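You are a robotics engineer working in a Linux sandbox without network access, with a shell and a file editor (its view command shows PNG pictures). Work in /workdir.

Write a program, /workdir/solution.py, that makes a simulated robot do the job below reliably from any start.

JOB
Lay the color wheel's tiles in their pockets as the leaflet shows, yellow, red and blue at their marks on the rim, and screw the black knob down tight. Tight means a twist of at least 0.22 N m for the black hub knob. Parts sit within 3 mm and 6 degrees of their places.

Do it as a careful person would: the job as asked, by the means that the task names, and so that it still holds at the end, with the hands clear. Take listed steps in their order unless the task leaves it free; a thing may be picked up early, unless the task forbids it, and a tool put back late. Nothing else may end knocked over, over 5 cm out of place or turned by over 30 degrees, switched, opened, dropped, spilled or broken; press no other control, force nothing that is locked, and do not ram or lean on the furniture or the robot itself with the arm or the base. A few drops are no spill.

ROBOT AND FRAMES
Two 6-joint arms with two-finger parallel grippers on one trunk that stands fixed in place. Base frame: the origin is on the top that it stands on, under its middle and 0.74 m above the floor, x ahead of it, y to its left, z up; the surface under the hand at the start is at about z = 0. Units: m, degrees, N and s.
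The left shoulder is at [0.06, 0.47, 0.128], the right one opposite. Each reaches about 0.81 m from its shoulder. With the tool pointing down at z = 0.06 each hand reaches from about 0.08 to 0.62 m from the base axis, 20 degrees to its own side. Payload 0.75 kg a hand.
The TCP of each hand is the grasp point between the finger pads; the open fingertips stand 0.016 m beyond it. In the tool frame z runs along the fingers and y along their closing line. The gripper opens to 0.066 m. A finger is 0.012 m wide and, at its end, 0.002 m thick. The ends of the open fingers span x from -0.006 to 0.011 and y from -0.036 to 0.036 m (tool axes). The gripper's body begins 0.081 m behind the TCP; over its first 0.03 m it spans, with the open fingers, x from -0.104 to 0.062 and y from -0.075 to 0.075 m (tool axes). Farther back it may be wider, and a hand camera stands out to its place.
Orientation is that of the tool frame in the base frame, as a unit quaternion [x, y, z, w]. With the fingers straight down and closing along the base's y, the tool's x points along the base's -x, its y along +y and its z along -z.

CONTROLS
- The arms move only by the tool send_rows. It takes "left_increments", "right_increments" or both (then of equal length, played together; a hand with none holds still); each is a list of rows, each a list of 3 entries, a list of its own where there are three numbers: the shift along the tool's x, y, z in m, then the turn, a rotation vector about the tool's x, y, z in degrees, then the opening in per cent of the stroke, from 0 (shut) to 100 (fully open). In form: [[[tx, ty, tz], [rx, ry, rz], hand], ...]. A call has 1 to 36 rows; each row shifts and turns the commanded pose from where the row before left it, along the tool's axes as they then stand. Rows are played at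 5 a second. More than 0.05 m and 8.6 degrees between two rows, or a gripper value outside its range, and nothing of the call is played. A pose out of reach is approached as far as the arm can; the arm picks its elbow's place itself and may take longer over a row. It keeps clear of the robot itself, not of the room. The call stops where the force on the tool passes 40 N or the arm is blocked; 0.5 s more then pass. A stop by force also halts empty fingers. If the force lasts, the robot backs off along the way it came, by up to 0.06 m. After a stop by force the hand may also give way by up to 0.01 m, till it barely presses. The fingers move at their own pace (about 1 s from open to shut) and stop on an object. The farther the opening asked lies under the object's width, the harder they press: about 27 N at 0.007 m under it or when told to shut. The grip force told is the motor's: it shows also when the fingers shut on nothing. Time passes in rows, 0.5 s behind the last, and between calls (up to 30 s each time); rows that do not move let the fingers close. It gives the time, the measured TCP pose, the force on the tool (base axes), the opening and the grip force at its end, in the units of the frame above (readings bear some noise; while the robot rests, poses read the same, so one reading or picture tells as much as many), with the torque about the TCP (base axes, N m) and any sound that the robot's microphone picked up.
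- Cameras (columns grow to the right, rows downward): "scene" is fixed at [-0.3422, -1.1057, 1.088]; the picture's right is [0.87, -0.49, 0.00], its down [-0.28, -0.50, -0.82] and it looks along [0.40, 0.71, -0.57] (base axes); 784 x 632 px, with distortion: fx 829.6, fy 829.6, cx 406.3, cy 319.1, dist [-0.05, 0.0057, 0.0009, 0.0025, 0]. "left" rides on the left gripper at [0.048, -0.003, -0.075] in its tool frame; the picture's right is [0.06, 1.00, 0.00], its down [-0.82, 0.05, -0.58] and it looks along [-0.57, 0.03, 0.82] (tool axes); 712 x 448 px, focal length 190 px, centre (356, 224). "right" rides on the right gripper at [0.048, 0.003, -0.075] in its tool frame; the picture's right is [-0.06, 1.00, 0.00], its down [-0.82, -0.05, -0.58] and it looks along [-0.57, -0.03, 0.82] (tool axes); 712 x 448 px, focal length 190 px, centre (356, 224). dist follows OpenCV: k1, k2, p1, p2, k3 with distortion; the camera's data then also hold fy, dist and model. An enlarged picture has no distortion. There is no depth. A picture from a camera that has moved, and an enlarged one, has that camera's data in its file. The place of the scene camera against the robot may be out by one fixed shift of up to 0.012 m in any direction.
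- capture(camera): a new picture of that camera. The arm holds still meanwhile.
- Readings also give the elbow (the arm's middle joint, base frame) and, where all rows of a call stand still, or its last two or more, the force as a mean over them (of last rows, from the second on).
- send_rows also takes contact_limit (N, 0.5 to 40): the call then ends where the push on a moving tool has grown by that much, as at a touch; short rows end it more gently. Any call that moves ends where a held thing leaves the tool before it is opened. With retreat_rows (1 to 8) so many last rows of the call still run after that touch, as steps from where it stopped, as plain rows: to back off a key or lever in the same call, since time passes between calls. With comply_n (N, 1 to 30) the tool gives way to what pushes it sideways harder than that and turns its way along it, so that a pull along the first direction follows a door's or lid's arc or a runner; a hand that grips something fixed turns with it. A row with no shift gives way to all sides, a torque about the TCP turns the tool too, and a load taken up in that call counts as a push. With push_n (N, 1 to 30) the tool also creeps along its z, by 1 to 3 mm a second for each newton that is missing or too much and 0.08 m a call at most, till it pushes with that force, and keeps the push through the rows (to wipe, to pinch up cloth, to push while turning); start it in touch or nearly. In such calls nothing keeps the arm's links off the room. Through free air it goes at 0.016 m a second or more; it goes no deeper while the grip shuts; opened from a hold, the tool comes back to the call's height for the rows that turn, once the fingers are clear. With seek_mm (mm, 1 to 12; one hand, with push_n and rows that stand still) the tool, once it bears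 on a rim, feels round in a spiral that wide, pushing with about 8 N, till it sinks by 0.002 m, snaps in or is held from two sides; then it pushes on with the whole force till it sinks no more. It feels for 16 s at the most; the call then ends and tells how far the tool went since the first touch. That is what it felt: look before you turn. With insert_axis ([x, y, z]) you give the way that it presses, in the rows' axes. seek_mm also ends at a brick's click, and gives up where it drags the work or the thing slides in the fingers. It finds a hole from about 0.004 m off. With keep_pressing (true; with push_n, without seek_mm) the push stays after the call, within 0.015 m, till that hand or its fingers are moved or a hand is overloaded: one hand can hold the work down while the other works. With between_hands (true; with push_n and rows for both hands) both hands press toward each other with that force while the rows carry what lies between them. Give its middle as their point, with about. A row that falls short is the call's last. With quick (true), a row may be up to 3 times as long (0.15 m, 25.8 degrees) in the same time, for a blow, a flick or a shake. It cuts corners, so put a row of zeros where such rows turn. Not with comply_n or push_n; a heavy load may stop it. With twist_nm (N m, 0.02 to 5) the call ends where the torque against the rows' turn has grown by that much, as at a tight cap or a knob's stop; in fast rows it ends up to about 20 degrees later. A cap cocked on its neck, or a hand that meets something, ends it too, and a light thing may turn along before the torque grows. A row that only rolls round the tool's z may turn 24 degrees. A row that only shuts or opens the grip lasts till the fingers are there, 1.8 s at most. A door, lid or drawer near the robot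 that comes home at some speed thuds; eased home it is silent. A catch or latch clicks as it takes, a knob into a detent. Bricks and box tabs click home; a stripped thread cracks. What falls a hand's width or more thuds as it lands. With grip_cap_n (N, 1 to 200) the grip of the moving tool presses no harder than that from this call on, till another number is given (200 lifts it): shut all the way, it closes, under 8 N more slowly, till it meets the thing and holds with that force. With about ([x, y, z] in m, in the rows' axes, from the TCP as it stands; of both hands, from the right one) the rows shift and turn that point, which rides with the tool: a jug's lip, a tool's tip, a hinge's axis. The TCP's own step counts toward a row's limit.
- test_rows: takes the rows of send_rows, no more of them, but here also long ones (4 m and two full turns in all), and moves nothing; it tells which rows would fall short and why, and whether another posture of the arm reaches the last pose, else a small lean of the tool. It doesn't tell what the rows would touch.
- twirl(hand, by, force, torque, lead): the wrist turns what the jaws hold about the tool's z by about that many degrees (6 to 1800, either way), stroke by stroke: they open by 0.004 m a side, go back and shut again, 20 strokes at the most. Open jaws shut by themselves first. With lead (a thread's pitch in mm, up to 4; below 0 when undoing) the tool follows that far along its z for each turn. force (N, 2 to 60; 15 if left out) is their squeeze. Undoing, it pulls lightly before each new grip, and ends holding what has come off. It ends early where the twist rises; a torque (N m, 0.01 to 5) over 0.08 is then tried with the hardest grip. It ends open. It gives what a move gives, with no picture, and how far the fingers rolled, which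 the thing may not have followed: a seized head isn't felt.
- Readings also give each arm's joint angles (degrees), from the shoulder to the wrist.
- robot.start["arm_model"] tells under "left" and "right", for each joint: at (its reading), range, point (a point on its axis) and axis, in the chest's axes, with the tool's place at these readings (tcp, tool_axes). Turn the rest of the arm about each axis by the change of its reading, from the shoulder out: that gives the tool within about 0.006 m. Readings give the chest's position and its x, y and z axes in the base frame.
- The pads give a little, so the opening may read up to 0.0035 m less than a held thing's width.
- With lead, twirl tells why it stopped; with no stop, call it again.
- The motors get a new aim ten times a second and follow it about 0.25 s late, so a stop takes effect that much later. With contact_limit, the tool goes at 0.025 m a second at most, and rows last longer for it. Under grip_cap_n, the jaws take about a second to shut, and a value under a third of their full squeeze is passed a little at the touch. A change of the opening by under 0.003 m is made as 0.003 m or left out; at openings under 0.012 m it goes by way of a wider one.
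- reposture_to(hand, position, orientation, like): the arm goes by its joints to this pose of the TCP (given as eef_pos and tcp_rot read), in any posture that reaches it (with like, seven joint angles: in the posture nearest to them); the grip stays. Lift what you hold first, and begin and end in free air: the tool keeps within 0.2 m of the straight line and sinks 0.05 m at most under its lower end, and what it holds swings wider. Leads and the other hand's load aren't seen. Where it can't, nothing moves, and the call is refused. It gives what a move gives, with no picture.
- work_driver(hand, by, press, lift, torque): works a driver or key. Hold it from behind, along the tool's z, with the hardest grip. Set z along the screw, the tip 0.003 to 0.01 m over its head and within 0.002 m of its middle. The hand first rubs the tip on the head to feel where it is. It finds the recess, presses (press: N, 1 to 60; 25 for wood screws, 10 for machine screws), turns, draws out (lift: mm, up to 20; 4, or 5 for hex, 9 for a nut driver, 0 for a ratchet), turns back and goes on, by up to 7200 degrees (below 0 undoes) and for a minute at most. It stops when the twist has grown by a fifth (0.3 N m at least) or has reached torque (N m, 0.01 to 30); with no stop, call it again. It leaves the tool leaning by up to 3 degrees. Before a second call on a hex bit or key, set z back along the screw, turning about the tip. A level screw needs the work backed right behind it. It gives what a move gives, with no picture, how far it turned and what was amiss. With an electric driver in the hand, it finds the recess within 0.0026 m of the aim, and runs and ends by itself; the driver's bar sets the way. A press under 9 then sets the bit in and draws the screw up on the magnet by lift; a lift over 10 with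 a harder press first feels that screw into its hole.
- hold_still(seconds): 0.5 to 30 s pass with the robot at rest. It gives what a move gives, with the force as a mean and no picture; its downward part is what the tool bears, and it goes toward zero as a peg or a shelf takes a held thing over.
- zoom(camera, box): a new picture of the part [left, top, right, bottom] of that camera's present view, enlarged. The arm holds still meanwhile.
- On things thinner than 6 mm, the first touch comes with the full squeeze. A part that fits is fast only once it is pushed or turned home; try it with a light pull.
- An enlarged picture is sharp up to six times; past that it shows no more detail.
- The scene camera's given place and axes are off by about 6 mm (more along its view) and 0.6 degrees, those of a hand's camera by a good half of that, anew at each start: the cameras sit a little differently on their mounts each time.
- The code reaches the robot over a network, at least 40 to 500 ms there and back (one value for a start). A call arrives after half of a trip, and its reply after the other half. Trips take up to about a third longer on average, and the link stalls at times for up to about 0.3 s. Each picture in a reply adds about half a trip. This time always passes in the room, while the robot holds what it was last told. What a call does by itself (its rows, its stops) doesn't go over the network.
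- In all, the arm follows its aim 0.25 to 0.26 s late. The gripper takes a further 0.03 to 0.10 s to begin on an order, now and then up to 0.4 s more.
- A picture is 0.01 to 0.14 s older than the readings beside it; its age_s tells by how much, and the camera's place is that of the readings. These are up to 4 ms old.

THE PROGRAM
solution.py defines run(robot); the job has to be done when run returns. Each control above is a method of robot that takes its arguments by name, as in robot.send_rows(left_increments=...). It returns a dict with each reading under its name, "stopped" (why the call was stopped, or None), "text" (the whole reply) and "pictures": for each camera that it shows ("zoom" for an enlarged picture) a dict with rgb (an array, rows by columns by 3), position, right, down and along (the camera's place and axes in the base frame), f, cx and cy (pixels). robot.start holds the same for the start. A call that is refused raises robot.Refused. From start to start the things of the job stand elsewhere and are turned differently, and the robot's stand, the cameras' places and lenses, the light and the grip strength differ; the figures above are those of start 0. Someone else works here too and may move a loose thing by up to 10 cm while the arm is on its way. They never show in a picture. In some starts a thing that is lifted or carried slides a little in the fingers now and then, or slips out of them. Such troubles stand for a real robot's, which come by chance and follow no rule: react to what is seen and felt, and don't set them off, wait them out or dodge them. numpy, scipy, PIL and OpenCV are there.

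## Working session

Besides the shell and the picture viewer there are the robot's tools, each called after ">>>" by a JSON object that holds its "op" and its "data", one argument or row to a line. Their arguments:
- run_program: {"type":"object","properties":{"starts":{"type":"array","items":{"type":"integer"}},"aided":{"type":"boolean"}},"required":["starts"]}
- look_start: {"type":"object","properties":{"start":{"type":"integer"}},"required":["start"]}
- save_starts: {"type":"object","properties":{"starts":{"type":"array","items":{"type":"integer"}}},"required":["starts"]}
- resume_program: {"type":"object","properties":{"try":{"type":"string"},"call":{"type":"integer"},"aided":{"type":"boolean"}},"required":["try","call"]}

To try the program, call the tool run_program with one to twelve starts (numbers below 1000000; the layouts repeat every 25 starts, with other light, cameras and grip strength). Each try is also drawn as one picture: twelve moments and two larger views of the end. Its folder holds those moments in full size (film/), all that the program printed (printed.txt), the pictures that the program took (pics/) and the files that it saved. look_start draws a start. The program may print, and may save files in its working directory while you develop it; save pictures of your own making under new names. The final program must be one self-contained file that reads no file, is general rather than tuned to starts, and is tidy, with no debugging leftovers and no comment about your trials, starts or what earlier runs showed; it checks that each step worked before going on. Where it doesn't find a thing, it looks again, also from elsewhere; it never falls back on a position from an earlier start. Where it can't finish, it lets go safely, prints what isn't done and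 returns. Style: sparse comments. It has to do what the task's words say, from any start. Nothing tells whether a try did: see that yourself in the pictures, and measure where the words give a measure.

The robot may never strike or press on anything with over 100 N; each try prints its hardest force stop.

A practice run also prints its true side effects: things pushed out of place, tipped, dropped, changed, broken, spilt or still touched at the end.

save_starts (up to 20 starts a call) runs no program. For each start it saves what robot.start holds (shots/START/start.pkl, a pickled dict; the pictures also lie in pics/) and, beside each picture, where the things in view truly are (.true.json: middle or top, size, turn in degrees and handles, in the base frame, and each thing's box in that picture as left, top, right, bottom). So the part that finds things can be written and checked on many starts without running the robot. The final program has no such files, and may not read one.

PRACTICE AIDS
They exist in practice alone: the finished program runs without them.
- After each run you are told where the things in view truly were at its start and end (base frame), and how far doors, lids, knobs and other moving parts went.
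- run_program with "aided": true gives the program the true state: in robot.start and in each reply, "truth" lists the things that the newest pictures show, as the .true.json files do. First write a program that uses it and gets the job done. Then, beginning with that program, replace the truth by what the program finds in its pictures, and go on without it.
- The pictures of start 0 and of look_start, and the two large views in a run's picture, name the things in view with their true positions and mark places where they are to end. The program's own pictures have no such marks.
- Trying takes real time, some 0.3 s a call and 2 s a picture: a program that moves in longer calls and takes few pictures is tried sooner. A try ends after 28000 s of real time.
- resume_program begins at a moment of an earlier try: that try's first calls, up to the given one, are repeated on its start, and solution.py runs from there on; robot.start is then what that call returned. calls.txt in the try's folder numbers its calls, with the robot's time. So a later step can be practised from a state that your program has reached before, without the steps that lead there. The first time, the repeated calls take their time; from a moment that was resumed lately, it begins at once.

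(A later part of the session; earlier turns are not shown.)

>>> {"op": "run_program", "data": {
  "starts": [300,301,302,303,304,305,306,307,308,309,310,311]
}}

```text
start 300: the program ran to its end; ended at 896 s after 513 calls; force stops 0; side effects: none; picture: runs/030_start300/film.png
truly, at the start (base frame, m): round wheel board middle [0.33, 0.195, 0.023], turned -90.0 degrees; light yellow tile middle [0.216, 0.555, 0.012], turned 2.0 degrees; light orange tile middle [0.143, 0.076, 0.012], turned 15.0 degrees; light red tile middle [0.085, -0.038, 0.012], turned -1.0 degrees; light purple tile middle [0.177, 0.375, 0.012], turned -31.0 degrees; light blue tile middle [0.192, -0.056, 0.012], turned 13.0 degrees; light green tile middle [0.199, 0.473, 0.012], turned -80.0 degrees; bright yellow tile middle [0.355, 0.395, 0.012], turned -111.0 degrees; bright orange tile middle [0.426, -0.012, 0.012], turned -84.0 degrees; bright red tile middle [0.277, 0.392, 0.012], turned -97.0 degrees; bright purple tile middle [0.282, -0.003, 0.012], turned 84.0 degrees; bright blue tile middle [0.448, 0.394, 0.012], turned -89.0 degrees; bright green tile middle [0.358, -0.011, 0.012], turned -88.0 degrees; dark yellow tile middle [0.387, -0.136, 0.012], turned -93.0 degrees; dark orange tile middle [0.307, 0.528, 0.012], turned -94.0 degrees; dark red tile middle [0.496, 0.535, 0.012], turned -94.0 degrees
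truly, at the end (base frame, m): round wheel board middle [0.326, 0.2, 0.023], turned -90.0 degrees; light yellow tile middle [0.358, 0.2, 0.032], turned -90.0 degrees; light orange tile middle [0.341, 0.171, 0.032], turned -151.0 degrees; light red tile middle [0.309, 0.172, 0.032], turned 150.0 degrees; light purple tile middle [0.293, 0.201, 0.032], turned 89.0 degrees; light blue tile middle [0.309, 0.228, 0.032], turned 30.0 degrees; light green tile middle [0.342, 0.228, 0.032], turned -30.0 degrees; bright yellow tile middle [0.391, 0.2, 0.032], turned -90.0 degrees; bright orange tile middle [0.359, 0.143, 0.032], turned -150.0 degrees; bright red tile middle [0.292, 0.144, 0.032], turned 150.0 degrees; bright purple tile middle [0.26, 0.201, 0.032], turned 90.0 degrees; bright blue tile middle [0.293, 0.258, 0.032], turned 30.0 degrees; bright green tile middle [0.359, 0.257, 0.032], turned -30.0 degrees; dark yellow tile middle [0.424, 0.2, 0.032], turned -90.0 degrees; dark orange tile middle [0.374, 0.115, 0.032], turned -150.0 degrees; dark red tile middle [0.276, 0.115, 0.032], turned 150.0 degrees
Done.

start 301: the program ran to its end; ended at 884 s after 512 calls; force stops 0; side effects: none; picture: runs/030_start301/film.png
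truly, at the start (base frame, m): round wheel board middle [0.319, 0.159, 0.023], turned -90.0 degrees; light yellow tile middle [0.141, 0.359, 0.012], turned 154.0 degrees; light orange tile middle [0.241, -0.019, 0.012], turned -155.0 degrees; light red tile middle [0.075, -0.14, 0.012], turned 4.0 degrees; light purple tile middle [0.115, 0.212, 0.012], turned -82.0 degrees; light blue tile middle [0.138, -0.076, 0.012], turned 7.0 degrees; light green tile middle [0.188, 0.447, 0.012], turned -126.0 degrees; bright yellow tile middle [0.365, 0.358, 0.012], turned -95.0 degrees; bright orange tile middle [0.446, -0.062, 0.012], turned -90.0 degrees; bright red tile middle [0.272, 0.361, 0.012], turned -100.0 degrees; bright purple tile middle [0.328, -0.042, 0.012], turned -97.0 degrees; bright blue tile middle [0.433, 0.36, 0.012], turned -87.0 degrees; bright green tile middle [0.385, -0.043, 0.012], turned -91.0 degrees; dark yellow tile middle [0.375, -0.174, 0.012], turned -90.0 degrees; dark orange tile middle [0.287, 0.482, 0.012], turned -85.0 degrees; dark red tile middle [0.555, 0.432, 0.012], turned 44.0 degrees
truly, at the end (base frame, m): round wheel board middle [0.316, 0.164, 0.023], turned -92.0 degrees; light yellow tile middle [0.349, 0.162, 0.032], turned -92.0 degrees; light orange tile middle [0.331, 0.135, 0.032], turned -152.0 degrees; light red tile middle [0.299, 0.136, 0.032], turned 148.0 degrees; light purple tile middle [0.284, 0.165, 0.032], turned 87.0 degrees; light blue tile middle [0.301, 0.192, 0.032], turned 28.0 degrees; light green tile middle [0.334, 0.191, 0.032], turned -32.0 degrees; bright yellow tile middle [0.382, 0.16, 0.032], turned -93.0 degrees; bright orange tile middle [0.347, 0.106, 0.032], turned -152.0 degrees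; bright red tile middle [0.282, 0.108, 0.032], turned 148.0 degrees; bright purple tile middle [0.25, 0.166, 0.032], turned 88.0 degrees; bright blue tile middle [0.286, 0.222, 0.032], turned 28.0 degrees; bright green tile middle [0.352, 0.219, 0.032], turned -32.0 degrees; dark yellow tile middle [0.414, 0.16, 0.032], turned -92.0 degrees; dark orange tile middle [0.362, 0.077, 0.032], turned -152.0 degrees; dark red tile middle [0.264, 0.08, 0.032], turned 148.0 degrees
Done.

start 302: the program ran to its end; ended at 1198 s after 594 calls; force stops 0; side effects: none; picture: runs/030_start302/film.png
truly, at the start (base frame, m): round wheel board middle [0.38, 0.145, 0.023], turned -90.0 degrees; light yellow tile middle [0.255, 0.497, 0.012], turned -2.0 degrees; light orange tile middle [0.279, -0.047, 0.012], turned -106.0 degrees; light red tile middle [0.175, -0.321, 0.012], turned 139.0 degrees; light purple tile middle [0.164, 0.305, 0.012], turned -119.0 degrees; light blue tile middle [0.244, -0.168, 0.012], turned -63.0 degrees; light green tile middle [0.227, 0.337, 0.012], turned -95.0 degrees; bright yellow tile middle [0.441, 0.341, 0.012], turned -87.0 degrees; bright orange tile middle [0.49, -0.072, 0.012], turned 55.0 degrees; bright red tile middle [0.348, 0.345, 0.012], turned -90.0 degrees; bright purple tile middle [0.347, -0.052, 0.012], turned 99.0 degrees; bright blue tile middle [0.512, 0.36, 0.012], turned -109.0 degrees; bright green tile middle [0.419, -0.062, 0.012], turned -90.0 degrees; dark yellow tile middle [0.445, -0.222, 0.012], turned -97.0 degrees; dark orange tile middle [0.344, 0.47, 0.012], turned -90.0 degrees; dark red tile middle [0.637, 0.463, 0.012], turned 74.0 degrees
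truly, at the end (base frame, m): round wheel board middle [0.378, 0.147, 0.023], turned -91.0 degrees; light yellow tile middle [0.41, 0.147, 0.032], turned -91.0 degrees; light orange tile middle [0.393, 0.119, 0.032], turned -151.0 degrees; light red tile middle [0.361, 0.12, 0.032], turned 149.0 degrees; light purple tile middle [0.345, 0.148, 0.032], turned 89.0 degrees; light blue tile middle [0.361, 0.175, 0.032], turned 29.0 degrees; light green tile middle [0.394, 0.175, 0.032], turned -30.0 degrees; bright yellow tile middle [0.443, 0.146, 0.032], turned -91.0 degrees; bright orange tile middle [0.409, 0.089, 0.032], turned -151.0 degrees; bright red tile middle [0.344, 0.091, 0.032], turned 149.0 degrees; bright purple tile middle [0.311, 0.148, 0.032], turned 89.0 degrees; bright blue tile middle [0.346, 0.204, 0.032], turned 29.0 degrees; bright green tile middle [0.411, 0.203, 0.032], turned -31.0 degrees; dark yellow tile middle [0.476, 0.146, 0.032], turned -91.0 degrees; dark orange tile middle [0.426, 0.061, 0.032], turned -151.0 degrees; dark red tile middle [0.327, 0.062, 0.032], turned 149.0 degrees
Trying again: the dark blue tile is not where it was.
Done.

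start 303: the program ran to its end; ended at 987 s after 563 calls; force stops 0; side effects: none; picture: runs/030_start303/film.png
truly, at the start (base frame, m): round wheel board middle [0.356, 0.148, 0.023], turned -94.0 degrees; light yellow tile middle [0.227, 0.515, 0.012], turned 100.0 degrees; light orange tile middle [0.175, -0.012, 0.012], turned -97.0 degrees; light red tile middle [0.089, -0.088, 0.012], turned 86.0 degrees; light purple tile middle [0.286, 0.335, 0.012], turned 98.0 degrees; light blue tile middle [0.286, -0.089, 0.012], turned -101.0 degrees; light green tile middle [0.262, 0.442, 0.012], turned -137.0 degrees; bright yellow tile middle [0.413, 0.353, 0.012], turned -108.0 degrees; bright orange tile middle [0.479, -0.067, 0.012], turned -89.0 degrees; bright red tile middle [0.342, 0.352, 0.012], turned -90.0 degrees; bright purple tile middle [0.361, -0.058, 0.012], turned -80.0 degrees; bright blue tile middle [0.484, 0.352, 0.012], turned -100.0 degrees; bright green tile middle [0.419, -0.058, 0.012], turned -90.0 degrees; dark yellow tile middle [0.439, -0.203, 0.012], turned -94.0 degrees; dark orange tile middle [0.36, 0.481, 0.012], turned -87.0 degrees; dark red tile middle [0.6, 0.424, 0.012], turned 20.0 degrees
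truly, at the end (base frame, m): round wheel board middle [0.35, 0.153, 0.023], turned -96.0 degrees; light yellow tile middle [0.382, 0.15, 0.032], turned -96.0 degrees; light orange tile middle [0.363, 0.124, 0.032], turned -156.0 degrees; light red tile middle [0.331, 0.126, 0.032], turned 145.0 degrees; light purple tile middle [0.318, 0.157, 0.032], turned 84.0 degrees; light blue tile middle [0.337, 0.183, 0.032], turned 24.0 degrees; light green tile middle [0.37, 0.179, 0.032], turned -36.0 degrees; bright yellow tile middle [0.416, 0.146, 0.032], turned -96.0 degrees; bright orange tile middle [0.378, 0.093, 0.032], turned -156.0 degrees; bright red tile middle [0.312, 0.1, 0.032], turned 144.0 degrees; bright purple tile middle [0.285, 0.16, 0.032], turned 84.0 degrees; bright blue tile middle [0.323, 0.213, 0.032], turned 24.0 degrees; bright green tile middle [0.389, 0.207, 0.032], turned -36.0 degrees; dark yellow tile middle [0.449, 0.142, 0.032], turned -96.0 degrees; dark orange tile middle [0.391, 0.063, 0.032], turned -156.0 degrees; dark red tile middle [0.293, 0.073, 0.032], turned 144.0 degrees
Done.

start 304: the program ran to its end; ended at 1104 s after 512 calls; force stops 0; side effects: none; picture: runs/030_start304/film.png
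truly, at the start (base frame, m): round wheel board middle [0.374, 0.256, 0.023], turned -91.0 degrees; light yellow tile middle [0.161, 0.571, 0.012], turned 23.0 degrees; light orange tile middle [0.234, 0.069, 0.012], turned -87.0 degrees; light red tile middle [0.174, -0.116, 0.012], turned 53.0 degrees; light purple tile middle [0.228, 0.429, 0.012], turned -178.0 degrees; light blue tile middle [0.153, 0.099, 0.012], turned -165.0 degrees; light green tile middle [0.241, 0.517, 0.012], turned -116.0 degrees; bright yellow tile middle [0.407, 0.467, 0.012], turned -89.0 degrees; bright orange tile middle [0.492, 0.047, 0.012], turned -91.0 degrees; bright red tile middle [0.334, 0.47, 0.012], turned -83.0 degrees; bright purple tile middle [0.357, 0.057, 0.012], turned -103.0 degrees; bright blue tile middle [0.496, 0.451, 0.012], turned -88.0 degrees; bright green tile middle [0.42, 0.042, 0.012], turned -89.0 degrees; dark yellow tile middle [0.447, -0.078, 0.012], turned -87.0 degrees; dark orange tile middle [0.324, 0.586, 0.012], turned -92.0 degrees; dark red tile middle [0.647, 0.528, 0.012], turned 176.0 degrees
truly, at the end (base frame, m): round wheel board middle [0.367, 0.259, 0.023], turned -93.0 degrees; light yellow tile middle [0.399, 0.257, 0.032], turned -93.0 degrees; light orange tile middle [0.382, 0.231, 0.032], turned -153.0 degrees; light red tile middle [0.349, 0.232, 0.032], turned 147.0 degrees; light purple tile middle [0.335, 0.261, 0.032], turned 87.0 degrees; light blue tile middle [0.352, 0.287, 0.032], turned 27.0 degrees; light green tile middle [0.385, 0.286, 0.032], turned -33.0 degrees; bright yellow tile middle [0.433, 0.256, 0.032], turned -93.0 degrees; bright orange tile middle [0.397, 0.2, 0.032], turned -153.0 degrees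; bright red tile middle [0.331, 0.204, 0.032], turned 147.0 degrees; bright purple tile middle [0.301, 0.262, 0.032], turned 87.0 degrees; bright blue tile middle [0.337, 0.318, 0.032], turned 27.0 degrees; bright green tile middle [0.403, 0.314, 0.032], turned -33.0 degrees; dark yellow tile middle [0.465, 0.253, 0.032], turned -93.0 degrees; dark orange tile middle [0.412, 0.171, 0.032], turned -153.0 degrees; dark red tile middle [0.313, 0.176, 0.032], turned 147.0 degrees
Trying again: the dark purple tile is not where it was.
Done.

start 305: the program ran to its end; ended at 986 s after 567 calls; force stops 0; side effects: none; picture: runs/030_start305/film.png
truly, at the start (base frame, m): round wheel board middle [0.367, 0.138, 0.023], turned -90.0 degrees; light yellow tile middle [0.228, 0.537, 0.012], turned 117.0 degrees; light orange tile middle [0.141, -0.037, 0.012], turned -62.0 degrees; light red tile middle [0.131, -0.17, 0.012], turned -93.0 degrees; light purple tile middle [0.167, 0.305, 0.012], turned 162.0 degrees; light blue tile middle [0.221, -0.098, 0.012], turned 117.0 degrees; light green tile middle [0.237, 0.365, 0.012], turned -118.0 degrees; bright yellow tile middle [0.423, 0.341, 0.012], turned -52.0 degrees; bright orange tile middle [0.488, -0.056, 0.012], turned -89.0 degrees; bright red tile middle [0.341, 0.343, 0.012], turned -97.0 degrees; bright purple tile middle [0.342, -0.062, 0.012], turned -90.0 degrees; bright blue tile middle [0.504, 0.336, 0.012], turned -92.0 degrees; bright green tile middle [0.406, -0.061, 0.012], turned -96.0 degrees; dark yellow tile middle [0.449, -0.184, 0.012], turned -96.0 degrees; dark orange tile middle [0.359, 0.468, 0.012], turned -91.0 degrees; dark red tile middle [0.613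, 0.469, 0.012], turned -137.0 degrees
truly, at the end (base frame, m): round wheel board middle [0.362, 0.142, 0.023], turned -91.0 degrees; light yellow tile middle [0.395, 0.141, 0.032], turned -91.0 degrees; light orange tile middle [0.378, 0.114, 0.032], turned -151.0 degrees; light red tile middle [0.345, 0.115, 0.032], turned 149.0 degrees; light purple tile middle [0.33, 0.143, 0.032], turned 89.0 degrees; light blue tile middle [0.347, 0.171, 0.032], turned 29.0 degrees; light green tile middle [0.38, 0.169, 0.032], turned -31.0 degrees; bright yellow tile middle [0.428, 0.14, 0.032], turned -92.0 degrees; bright orange tile middle [0.394, 0.085, 0.032], turned -151.0 degrees; bright red tile middle [0.328, 0.086, 0.032], turned 149.0 degrees; bright purple tile middle [0.296, 0.144, 0.032], turned 88.0 degrees; bright blue tile middle [0.33, 0.2, 0.032], turned 29.0 degrees; bright green tile middle [0.396, 0.199, 0.032], turned -31.0 degrees; dark yellow tile middle [0.461, 0.139, 0.032], turned -91.0 degrees; dark orange tile middle [0.41, 0.056, 0.032], turned -151.0 degrees; dark red tile middle [0.311, 0.058, 0.032], turned 149.0 degrees
Done.

start 306: the program ran to its end; ended at 1059 s after 597 calls; force stops 0; side effects: none; picture: runs/030_start306/film.png
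truly, at the start (base frame, m): round wheel board middle [0.403, 0.143, 0.023], turned -91.0 degrees; light yellow tile middle [0.25, 0.515, 0.012], turned -59.0 degrees; light orange tile middle [0.227, 0.088, 0.012], turned -97.0 degrees; light red tile middle [0.19, -0.228, 0.012], turned -96.0 degrees; light purple tile middle [0.133, 0.228, 0.012], turned -40.0 degrees; light blue tile middle [0.255, -0.046, 0.012], turned -89.0 degrees; light green tile middle [0.256, 0.331, 0.012], turned -100.0 degrees; bright yellow tile middle [0.42, 0.343, 0.012], turned -95.0 degrees; bright orange tile middle [0.491, -0.063, 0.012], turned -93.0 degrees; bright red tile middle [0.338, 0.361, 0.012], turned -95.0 degrees; bright purple tile middle [0.337, -0.059, 0.012], turned -85.0 degrees; bright blue tile middle [0.483, 0.355, 0.012], turned -97.0 degrees; bright green tile middle [0.397, -0.058, 0.012], turned -95.0 degrees; dark yellow tile middle [0.447, -0.2, 0.012], turned -86.0 degrees; dark orange tile middle [0.361, 0.486, 0.012], turned -86.0 degrees; dark red tile middle [0.592, 0.414, 0.012], turned 65.0 degrees
truly, at the end (base frame, m): round wheel board middle [0.402, 0.144, 0.023], turned -91.0 degrees; light yellow tile middle [0.434, 0.143, 0.032], turned -91.0 degrees; light orange tile middle [0.418, 0.116, 0.032], turned -151.0 degrees; light red tile middle [0.386, 0.116, 0.032], turned 149.0 degrees; light purple tile middle [0.37, 0.145, 0.032], turned 89.0 degrees; light blue tile middle [0.386, 0.172, 0.032], turned 30.0 degrees; light green tile middle [0.419, 0.171, 0.032], turned -31.0 degrees; bright yellow tile middle [0.468, 0.143, 0.032], turned -91.0 degrees; bright orange tile middle [0.435, 0.086, 0.032], turned -151.0 degrees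; bright red tile middle [0.368, 0.088, 0.032], turned 149.0 degrees; bright purple tile middle [0.336, 0.145, 0.032], turned 89.0 degrees; bright blue tile middle [0.37, 0.202, 0.032], turned 29.0 degrees; bright green tile middle [0.436, 0.2, 0.032], turned -31.0 degrees; dark yellow tile middle [0.501, 0.143, 0.032], turned -91.0 degrees; dark orange tile middle [0.45, 0.058, 0.032], turned -151.0 degrees; dark red tile middle [0.352, 0.06, 0.032], turned 149.0 degrees
Trying again: the light blue tile is not where it was.
Done.

start 307: the program ran to its end; ended at 1179 s after 634 calls; force stops 0; side effects: none; picture: runs/030_start307/film.png
truly, at the start (base frame, m): round wheel board middle [0.38, 0.145, 0.023], turned -90.0 degrees; light yellow tile middle [0.185, 0.399, 0.012], turned -72.0 degrees; light orange tile middle [0.262, -0.059, 0.012], turned -113.0 degrees; light red tile middle [0.206, -0.212, 0.012], turned 2.0 degrees; light purple tile middle [0.257, 0.369, 0.012], turned -89.0 degrees; light blue tile middle [0.263, -0.136, 0.012], turned -62.0 degrees; light green tile middle [0.27, 0.483, 0.012], turned 178.0 degrees; bright yellow tile middle [0.45, 0.348, 0.012], turned -77.0 degrees; bright orange tile middle [0.523, -0.128, 0.012], turned -57.0 degrees; bright red tile middle [0.363, 0.352, 0.012], turned -98.0 degrees; bright purple tile middle [0.329, -0.074, 0.012], turned -89.0 degrees; bright blue tile middle [0.517, 0.363, 0.012], turned -88.0 degrees; bright green tile middle [0.441, -0.052, 0.012], turned -101.0 degrees; dark yellow tile middle [0.422, -0.18, 0.012], turned -90.0 degrees; dark orange tile middle [0.349, 0.488, 0.012], turned -90.0 degrees; dark red tile middle [0.547, 0.483, 0.012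], turned -177.0 degrees
truly, at the end (base frame, m): round wheel board middle [0.379, 0.146, 0.023], turned -90.0 degrees; light yellow tile middle [0.411, 0.146, 0.032], turned -91.0 degrees; light orange tile middle [0.395, 0.118, 0.032], turned -150.0 degrees; light red tile middle [0.363, 0.118, 0.032], turned 150.0 degrees; light purple tile middle [0.346, 0.146, 0.032], turned 90.0 degrees; light blue tile middle [0.363, 0.174, 0.032], turned 30.0 degrees; light green tile middle [0.395, 0.174, 0.032], turned -30.0 degrees; bright yellow tile middle [0.445, 0.145, 0.032], turned -91.0 degrees; bright orange tile middle [0.412, 0.089, 0.032], turned -151.0 degrees; bright red tile middle [0.346, 0.089, 0.032], turned 149.0 degrees; bright purple tile middle [0.313, 0.146, 0.032], turned 90.0 degrees; bright blue tile middle [0.346, 0.203, 0.032], turned 30.0 degrees; bright green tile middle [0.413, 0.203, 0.032], turned -30.0 degrees; dark yellow tile middle [0.478, 0.145, 0.032], turned -90.0 degrees; dark orange tile middle [0.428, 0.061, 0.032], turned -151.0 degrees; dark red tile middle [0.33, 0.061, 0.032], turned 150.0 degrees
Done.

start 308: the program ran to its end; ended at 947 s after 527 calls; force stops 0; side effects: none; picture: runs/030_start308/film.png
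truly, at the start (base frame, m): round wheel board middle [0.362, 0.137, 0.023], turned -89.0 degrees; light yellow tile middle [0.25, 0.524, 0.012], turned -127.0 degrees; light orange tile middle [0.139, -0.058, 0.012], turned 31.0 degrees; light red tile middle [0.152, -0.159, 0.012], turned -124.0 degrees; light purple tile middle [0.272, 0.355, 0.012], turned -2.0 degrees; light blue tile middle [0.27, -0.144, 0.012], turned 175.0 degrees; bright yellow tile middle [0.408, 0.347, 0.012], turned -76.0 degrees; bright orange tile middle [0.496, -0.062, 0.012], turned -90.0 degrees; bright red tile middle [0.341, 0.354, 0.012], turned -95.0 degrees; bright purple tile middle [0.266, -0.058, 0.012], turned -86.0 degrees; bright blue tile middle [0.496, 0.352, 0.012], turned -90.0 degrees; bright green tile middle [0.364, -0.063, 0.012], turned -177.0 degrees; dark yellow tile middle [0.446, -0.192, 0.012], turned -82.0 degrees; dark orange tile middle [0.35, 0.482, 0.012], turned -84.0 degrees; dark red tile middle [0.584, 0.449, 0.012], turned -123.0 degrees; dark purple tile middle [0.528, -0.202, 0.012], turned 74.0 degrees
truly, at the end (base frame, m): round wheel board middle [0.354, 0.145, 0.023], turned -93.0 degrees; light yellow tile middle [0.386, 0.144, 0.032], turned -94.0 degrees; light orange tile middle [0.368, 0.117, 0.032], turned -153.0 degrees; light red tile middle [0.336, 0.118, 0.032], turned 146.0 degrees; light purple tile middle [0.321, 0.148, 0.032], turned 86.0 degrees; light blue tile middle [0.339, 0.174, 0.032], turned 26.0 degrees; light green tile middle [0.372, 0.172, 0.032], turned -33.0 degrees; bright yellow tile middle [0.419, 0.142, 0.032], turned -94.0 degrees; bright orange tile middle [0.383, 0.087, 0.032], turned -154.0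 degrees; bright red tile middle [0.317, 0.091, 0.032], turned 147.0 degrees; bright purple tile middle [0.288, 0.15, 0.032], turned 86.0 degrees; bright blue tile middle [0.324, 0.204, 0.032], turned 27.0 degrees; bright green tile middle [0.39, 0.201, 0.032], turned -33.0 degrees; dark yellow tile middle [0.452, 0.139, 0.032], turned -94.0 degrees; dark orange tile middle [0.398, 0.057, 0.032], turned -153.0 degrees; dark red tile middle [0.299, 0.063, 0.032], turned 146.0 degrees
Done.

start 309: the program ran to its end; ended at 969 s after 523 calls; force stops 0; side effects: none; picture: runs/030_start309/film.png
truly, at the start (base frame, m): round wheel board middle [0.37, 0.255, 0.023], turned -89.0 degrees; light yellow tile middle [0.163, 0.604, 0.012], turned 135.0 degrees; light orange tile middle [0.248, 0.05, 0.012], turned 44.0 degrees; light purple tile middle [0.119, 0.319, 0.012], turned -153.0 degrees; light blue tile middle [0.181, -0.036, 0.012], turned -109.0 degrees; light green tile middle [0.244, 0.439, 0.012], turned 92.0 degrees; bright yellow tile middle [0.436, 0.461, 0.012], turned -91.0 degrees; bright orange tile middle [0.504, 0.049, 0.012], turned -82.0 degrees; bright red tile middle [0.345, 0.444, 0.012], turned 158.0 degrees; bright purple tile middle [0.342, 0.038, 0.012], turned -90.0 degrees; bright blue tile middle [0.51, 0.452, 0.012], turned -87.0 degrees; bright green tile middle [0.423, 0.044, 0.012], turned -4.0 degrees; dark yellow tile middle [0.426, -0.071, 0.012], turned 104.0 degrees; dark orange tile middle [0.319, 0.584, 0.012], turned -86.0 degrees; dark red tile middle [0.644, 0.531, 0.012], turned -143.0 degrees; dark purple tile middle [0.547, -0.104, 0.012], turned -142.0 degrees
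truly, at the end (base frame, m): round wheel board middle [0.362, 0.261, 0.023], turned -92.0 degrees; light yellow tile middle [0.393, 0.26, 0.032], turned -92.0 degrees; light orange tile middle [0.377, 0.233, 0.032], turned -152.0 degrees; light red tile middle [0.344, 0.234, 0.032], turned 148.0 degrees; light purple tile middle [0.329, 0.262, 0.032], turned 88.0 degrees; light blue tile middle [0.347, 0.289, 0.032], turned 28.0 degrees; light green tile middle [0.379, 0.289, 0.032], turned -32.0 degrees; bright yellow tile middle [0.427, 0.258, 0.032], turned -92.0 degrees; bright orange tile middle [0.392, 0.202, 0.032], turned -152.0 degrees; bright red tile middle [0.327, 0.205, 0.032], turned 148.0 degrees; bright purple tile middle [0.296, 0.263, 0.032], turned 88.0 degrees; bright blue tile middle [0.331, 0.319, 0.032], turned 28.0 degrees; bright green tile middle [0.396, 0.317, 0.032], turned -32.0 degrees; dark yellow tile middle [0.46, 0.257, 0.032], turned -92.0 degrees; dark orange tile middle [0.407, 0.174, 0.032], turned -152.0 degrees; dark red tile middle [0.308, 0.178, 0.032], turned 148.0 degrees
Trying again: the dark yellow tile is not where it was.
Done.

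start 310: the program ran to its end; ended at 1080 s after 598 calls; force stops 0; side effects: none; picture: runs/030_start310/film.png
truly, at the start (base frame, m): round wheel board middle [0.38, 0.145, 0.023], turned -90.0 degrees; light yellow tile middle [0.342, 0.524, 0.012], turned -15.0 degrees; light orange tile middle [0.199, 0.008, 0.012], turned 3.0 degrees; light red tile middle [0.128, -0.091, 0.012], turned -176.0 degrees; light purple tile middle [0.19, 0.344, 0.012], turned 180.0 degrees; light blue tile middle [0.201, -0.148, 0.012], turned -85.0 degrees; light green tile middle [0.195, 0.461, 0.012], turned -45.0 degrees; bright yellow tile middle [0.431, 0.347, 0.012], turned -106.0 degrees; bright orange tile middle [0.492, -0.053, 0.012], turned -88.0 degrees; bright red tile middle [0.329, 0.378, 0.012], turned 19.0 degrees; bright purple tile middle [0.323, -0.051, 0.012], turned -101.0 degrees; bright blue tile middle [0.501, 0.347, 0.012], turned -98.0 degrees; bright green tile middle [0.393, -0.052, 0.012], turned -99.0 degrees; dark yellow tile middle [0.422, -0.18, 0.012], turned -90.0 degrees; dark orange tile middle [0.318, 0.463, 0.012], turned 0.0 degrees; dark red tile middle [0.492, 0.482, 0.012], turned -86.0 degrees
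truly, at the end (base frame, m): round wheel board middle [0.374, 0.152, 0.023], turned -92.0 degrees; light yellow tile middle [0.406, 0.15, 0.032], turned -92.0 degrees; light orange tile middle [0.39, 0.123, 0.032], turned -152.0 degrees; light red tile middle [0.356, 0.124, 0.032], turned 148.0 degrees; light purple tile middle [0.342, 0.153, 0.032], turned 87.0 degrees; light blue tile middle [0.359, 0.18, 0.032], turned 28.0 degrees; light green tile middle [0.391, 0.178, 0.032], turned -32.0 degrees; bright yellow tile middle [0.44, 0.148, 0.032], turned -93.0 degrees; bright orange tile middle [0.404, 0.094, 0.032], turned -152.0 degrees; bright red tile middle [0.339, 0.095, 0.032], turned 148.0 degrees; bright purple tile middle [0.308, 0.155, 0.032], turned 88.0 degrees; bright blue tile middle [0.343, 0.21, 0.032], turned 28.0 degrees; bright green tile middle [0.41, 0.207, 0.032], turned -32.0 degrees; dark yellow tile middle [0.472, 0.147, 0.032], turned -93.0 degrees; dark orange tile middle [0.42, 0.065, 0.032], turned -152.0 degrees; dark red tile middle [0.322, 0.068, 0.032], turned 148.0 degrees
Trying again: the dark green tile is not where it was.
Done.

start 311: the program ran to its end; ended at 1053 s after 642 calls; force stops 0; side effects: none; picture: runs/030_start311/film.png
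truly, at the start (base frame, m): round wheel board middle [0.373, 0.145, 0.023], turned -90.0 degrees; light yellow tile middle [0.214, 0.446, 0.012], turned -10.0 degrees; light orange tile middle [0.106, 0.078, 0.012], turned -48.0 degrees; light red tile middle [0.084, -0.211, 0.012], turned 42.0 degrees; light purple tile middle [0.122, 0.326, 0.012], turned 163.0 degrees; light blue tile middle [0.205, -0.146, 0.012], turned -168.0 degrees; light green tile middle [0.239, 0.337, 0.012], turned 100.0 degrees; bright yellow tile middle [0.435, 0.347, 0.012], turned -95.0 degrees; bright orange tile middle [0.496, -0.062, 0.012], turned -90.0 degrees; bright red tile middle [0.326, 0.342, 0.012], turned -94.0 degrees; bright purple tile middle [0.318, -0.07, 0.012], turned -158.0 degrees; bright blue tile middle [0.511, 0.355, 0.012], turned -89.0 degrees; bright green tile middle [0.405, -0.06, 0.012], turned -91.0 degrees; dark yellow tile middle [0.422, -0.18, 0.012], turned -90.0 degrees; dark orange tile middle [0.341, 0.479, 0.012], turned -73.0 degrees; dark red tile middle [0.582, 0.467, 0.012], turned -98.0 degrees
truly, at the end (base frame, m): round wheel board middle [0.364, 0.153, 0.023], turned -95.0 degrees; light yellow tile middle [0.396, 0.15, 0.032], turned -96.0 degrees; light orange tile middle [0.377, 0.124, 0.032], turned -155.0 degrees; light red tile middle [0.345, 0.126, 0.032], turned 145.0 degrees; light purple tile middle [0.331, 0.157, 0.032], turned 84.0 degrees; light blue tile middle [0.35, 0.183, 0.032], turned 25.0 degrees; light green tile middle [0.383, 0.18, 0.032], turned -35.0 degrees; bright yellow tile middle [0.429, 0.147, 0.032], turned -95.0 degrees; bright orange tile middle [0.391, 0.094, 0.032], turned -155.0 degrees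; bright red tile middle [0.326, 0.099, 0.032], turned 145.0 degrees; bright purple tile middle [0.298, 0.16, 0.032], turned 85.0 degrees; bright blue tile middle [0.336, 0.213, 0.032], turned 25.0 degrees; bright green tile middle [0.402, 0.207, 0.032], turned -35.0 degrees; dark yellow tile middle [0.462, 0.143, 0.032], turned -95.0 degrees; dark orange tile middle [0.405, 0.064, 0.032], turned -156.0 degrees; dark red tile middle [0.307, 0.072, 0.032], turned 145.0 degrees
Done.
```

```bash
cd /workdir && ls runs/030_start300 runs/030_start300/film; ls runs/030_start300/pics | tail -5; cat runs/030_start300/printed.txt; tail -8 runs/030_start300/calls.txt | cut -c1-400
```

```text
runs/030_start300:
calls.txt
film
film.png
pics
printed.txt
solution.py

runs/030_start300/film:
00_0s.png
01_28s.png
02_75s.png
03_108s.png
04_158s.png
05_198s.png
06_279s.png
07_352s.png
08_488s.png
09_618s.png
10_815s.png
11_896s.png
542_left.png
550_left.json
550_left.png
561_left.json
561_left.png
Done.
506 886.5 s send_rows
507 887.5 s send_rows
508 888.5 s send_rows
509 889.7 s send_rows
510 891.2 s send_rows
511 891.3 s capture
512 894.6 s send_rows
513 896.2 s send_rows
```

View /workdir/runs/030_start300/film.png

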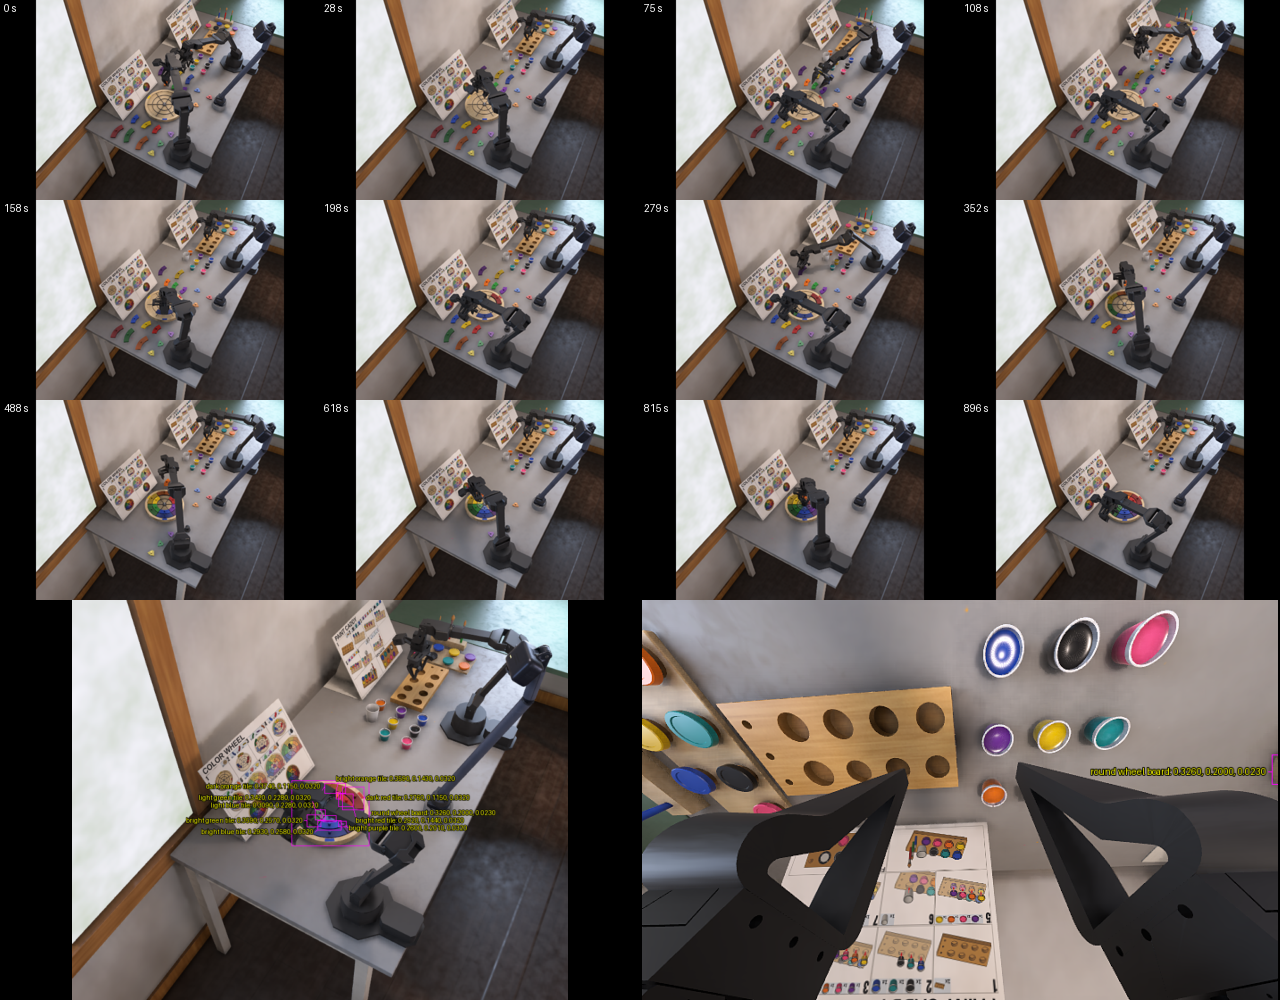

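```bash
cd /workdir && ls runs/030_start301/pics | wc -l; ls runs/030_start301/pics | tail -6; python - <<'E'
import glob, cv2, numpy as np, os
ims=[];sc=[]
for s in range(300,312):
    d=f'runs/030_start{s}'
    p=sorted(glob.glob(d+'/pics/*.png'),key=lambda x:int(os.path.basename(x).split('_')[0]))
    print(s,len(p),p[-1])
    im=cv2.imread(p[-1]); 
    cv2.putText(im,str(s),(10,30),0,1,(0,255,255),2)
    ims.append(im)
    f=cv2.imread(sorted(glob.glob(d+'/film/11_*.png'))[0]); f=cv2.resize(f,(496,400))
    cv2.putText(f,str(s),(10,30),0,1,(0,0,255),2)
    sc.append(f)
cv2.imwrite('/tmp/end_hand.png',np.vstack([np.hstack([cv2.resize(i,(640,403)) for i in ims[r*3:r*3+3]]) for r in range(4)]))
cv2.imwrite('/tmp/end_scene.png',np.vstack([np.hstack(sc[r*4:r*4+4]) for r in range(3)]))
E
```

```text
382
539_left.json
539_left.png
547_left.json
547_left.png
559_left.json
559_left.png
300 195 runs/030_start300/pics/561_left.png
301 191 runs/030_start301/pics/559_left.png
302 223 runs/030_start302/pics/648_left.png
303 210 runs/030_start303/pics/612_left.png
304 190 runs/030_start304/pics/563_left.png
305 213 runs/030_start305/pics/617_left.png
306 223 runs/030_start306/pics/648_left.png
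307 242 runs/030_start307/pics/688_left.png
308 197 runs/030_start308/pics/576_left.png
309 200 runs/030_start309/pics/573_left.png
310 226 runs/030_start310/pics/649_left.png
311 248 runs/030_start311/pics/693_left.png
```

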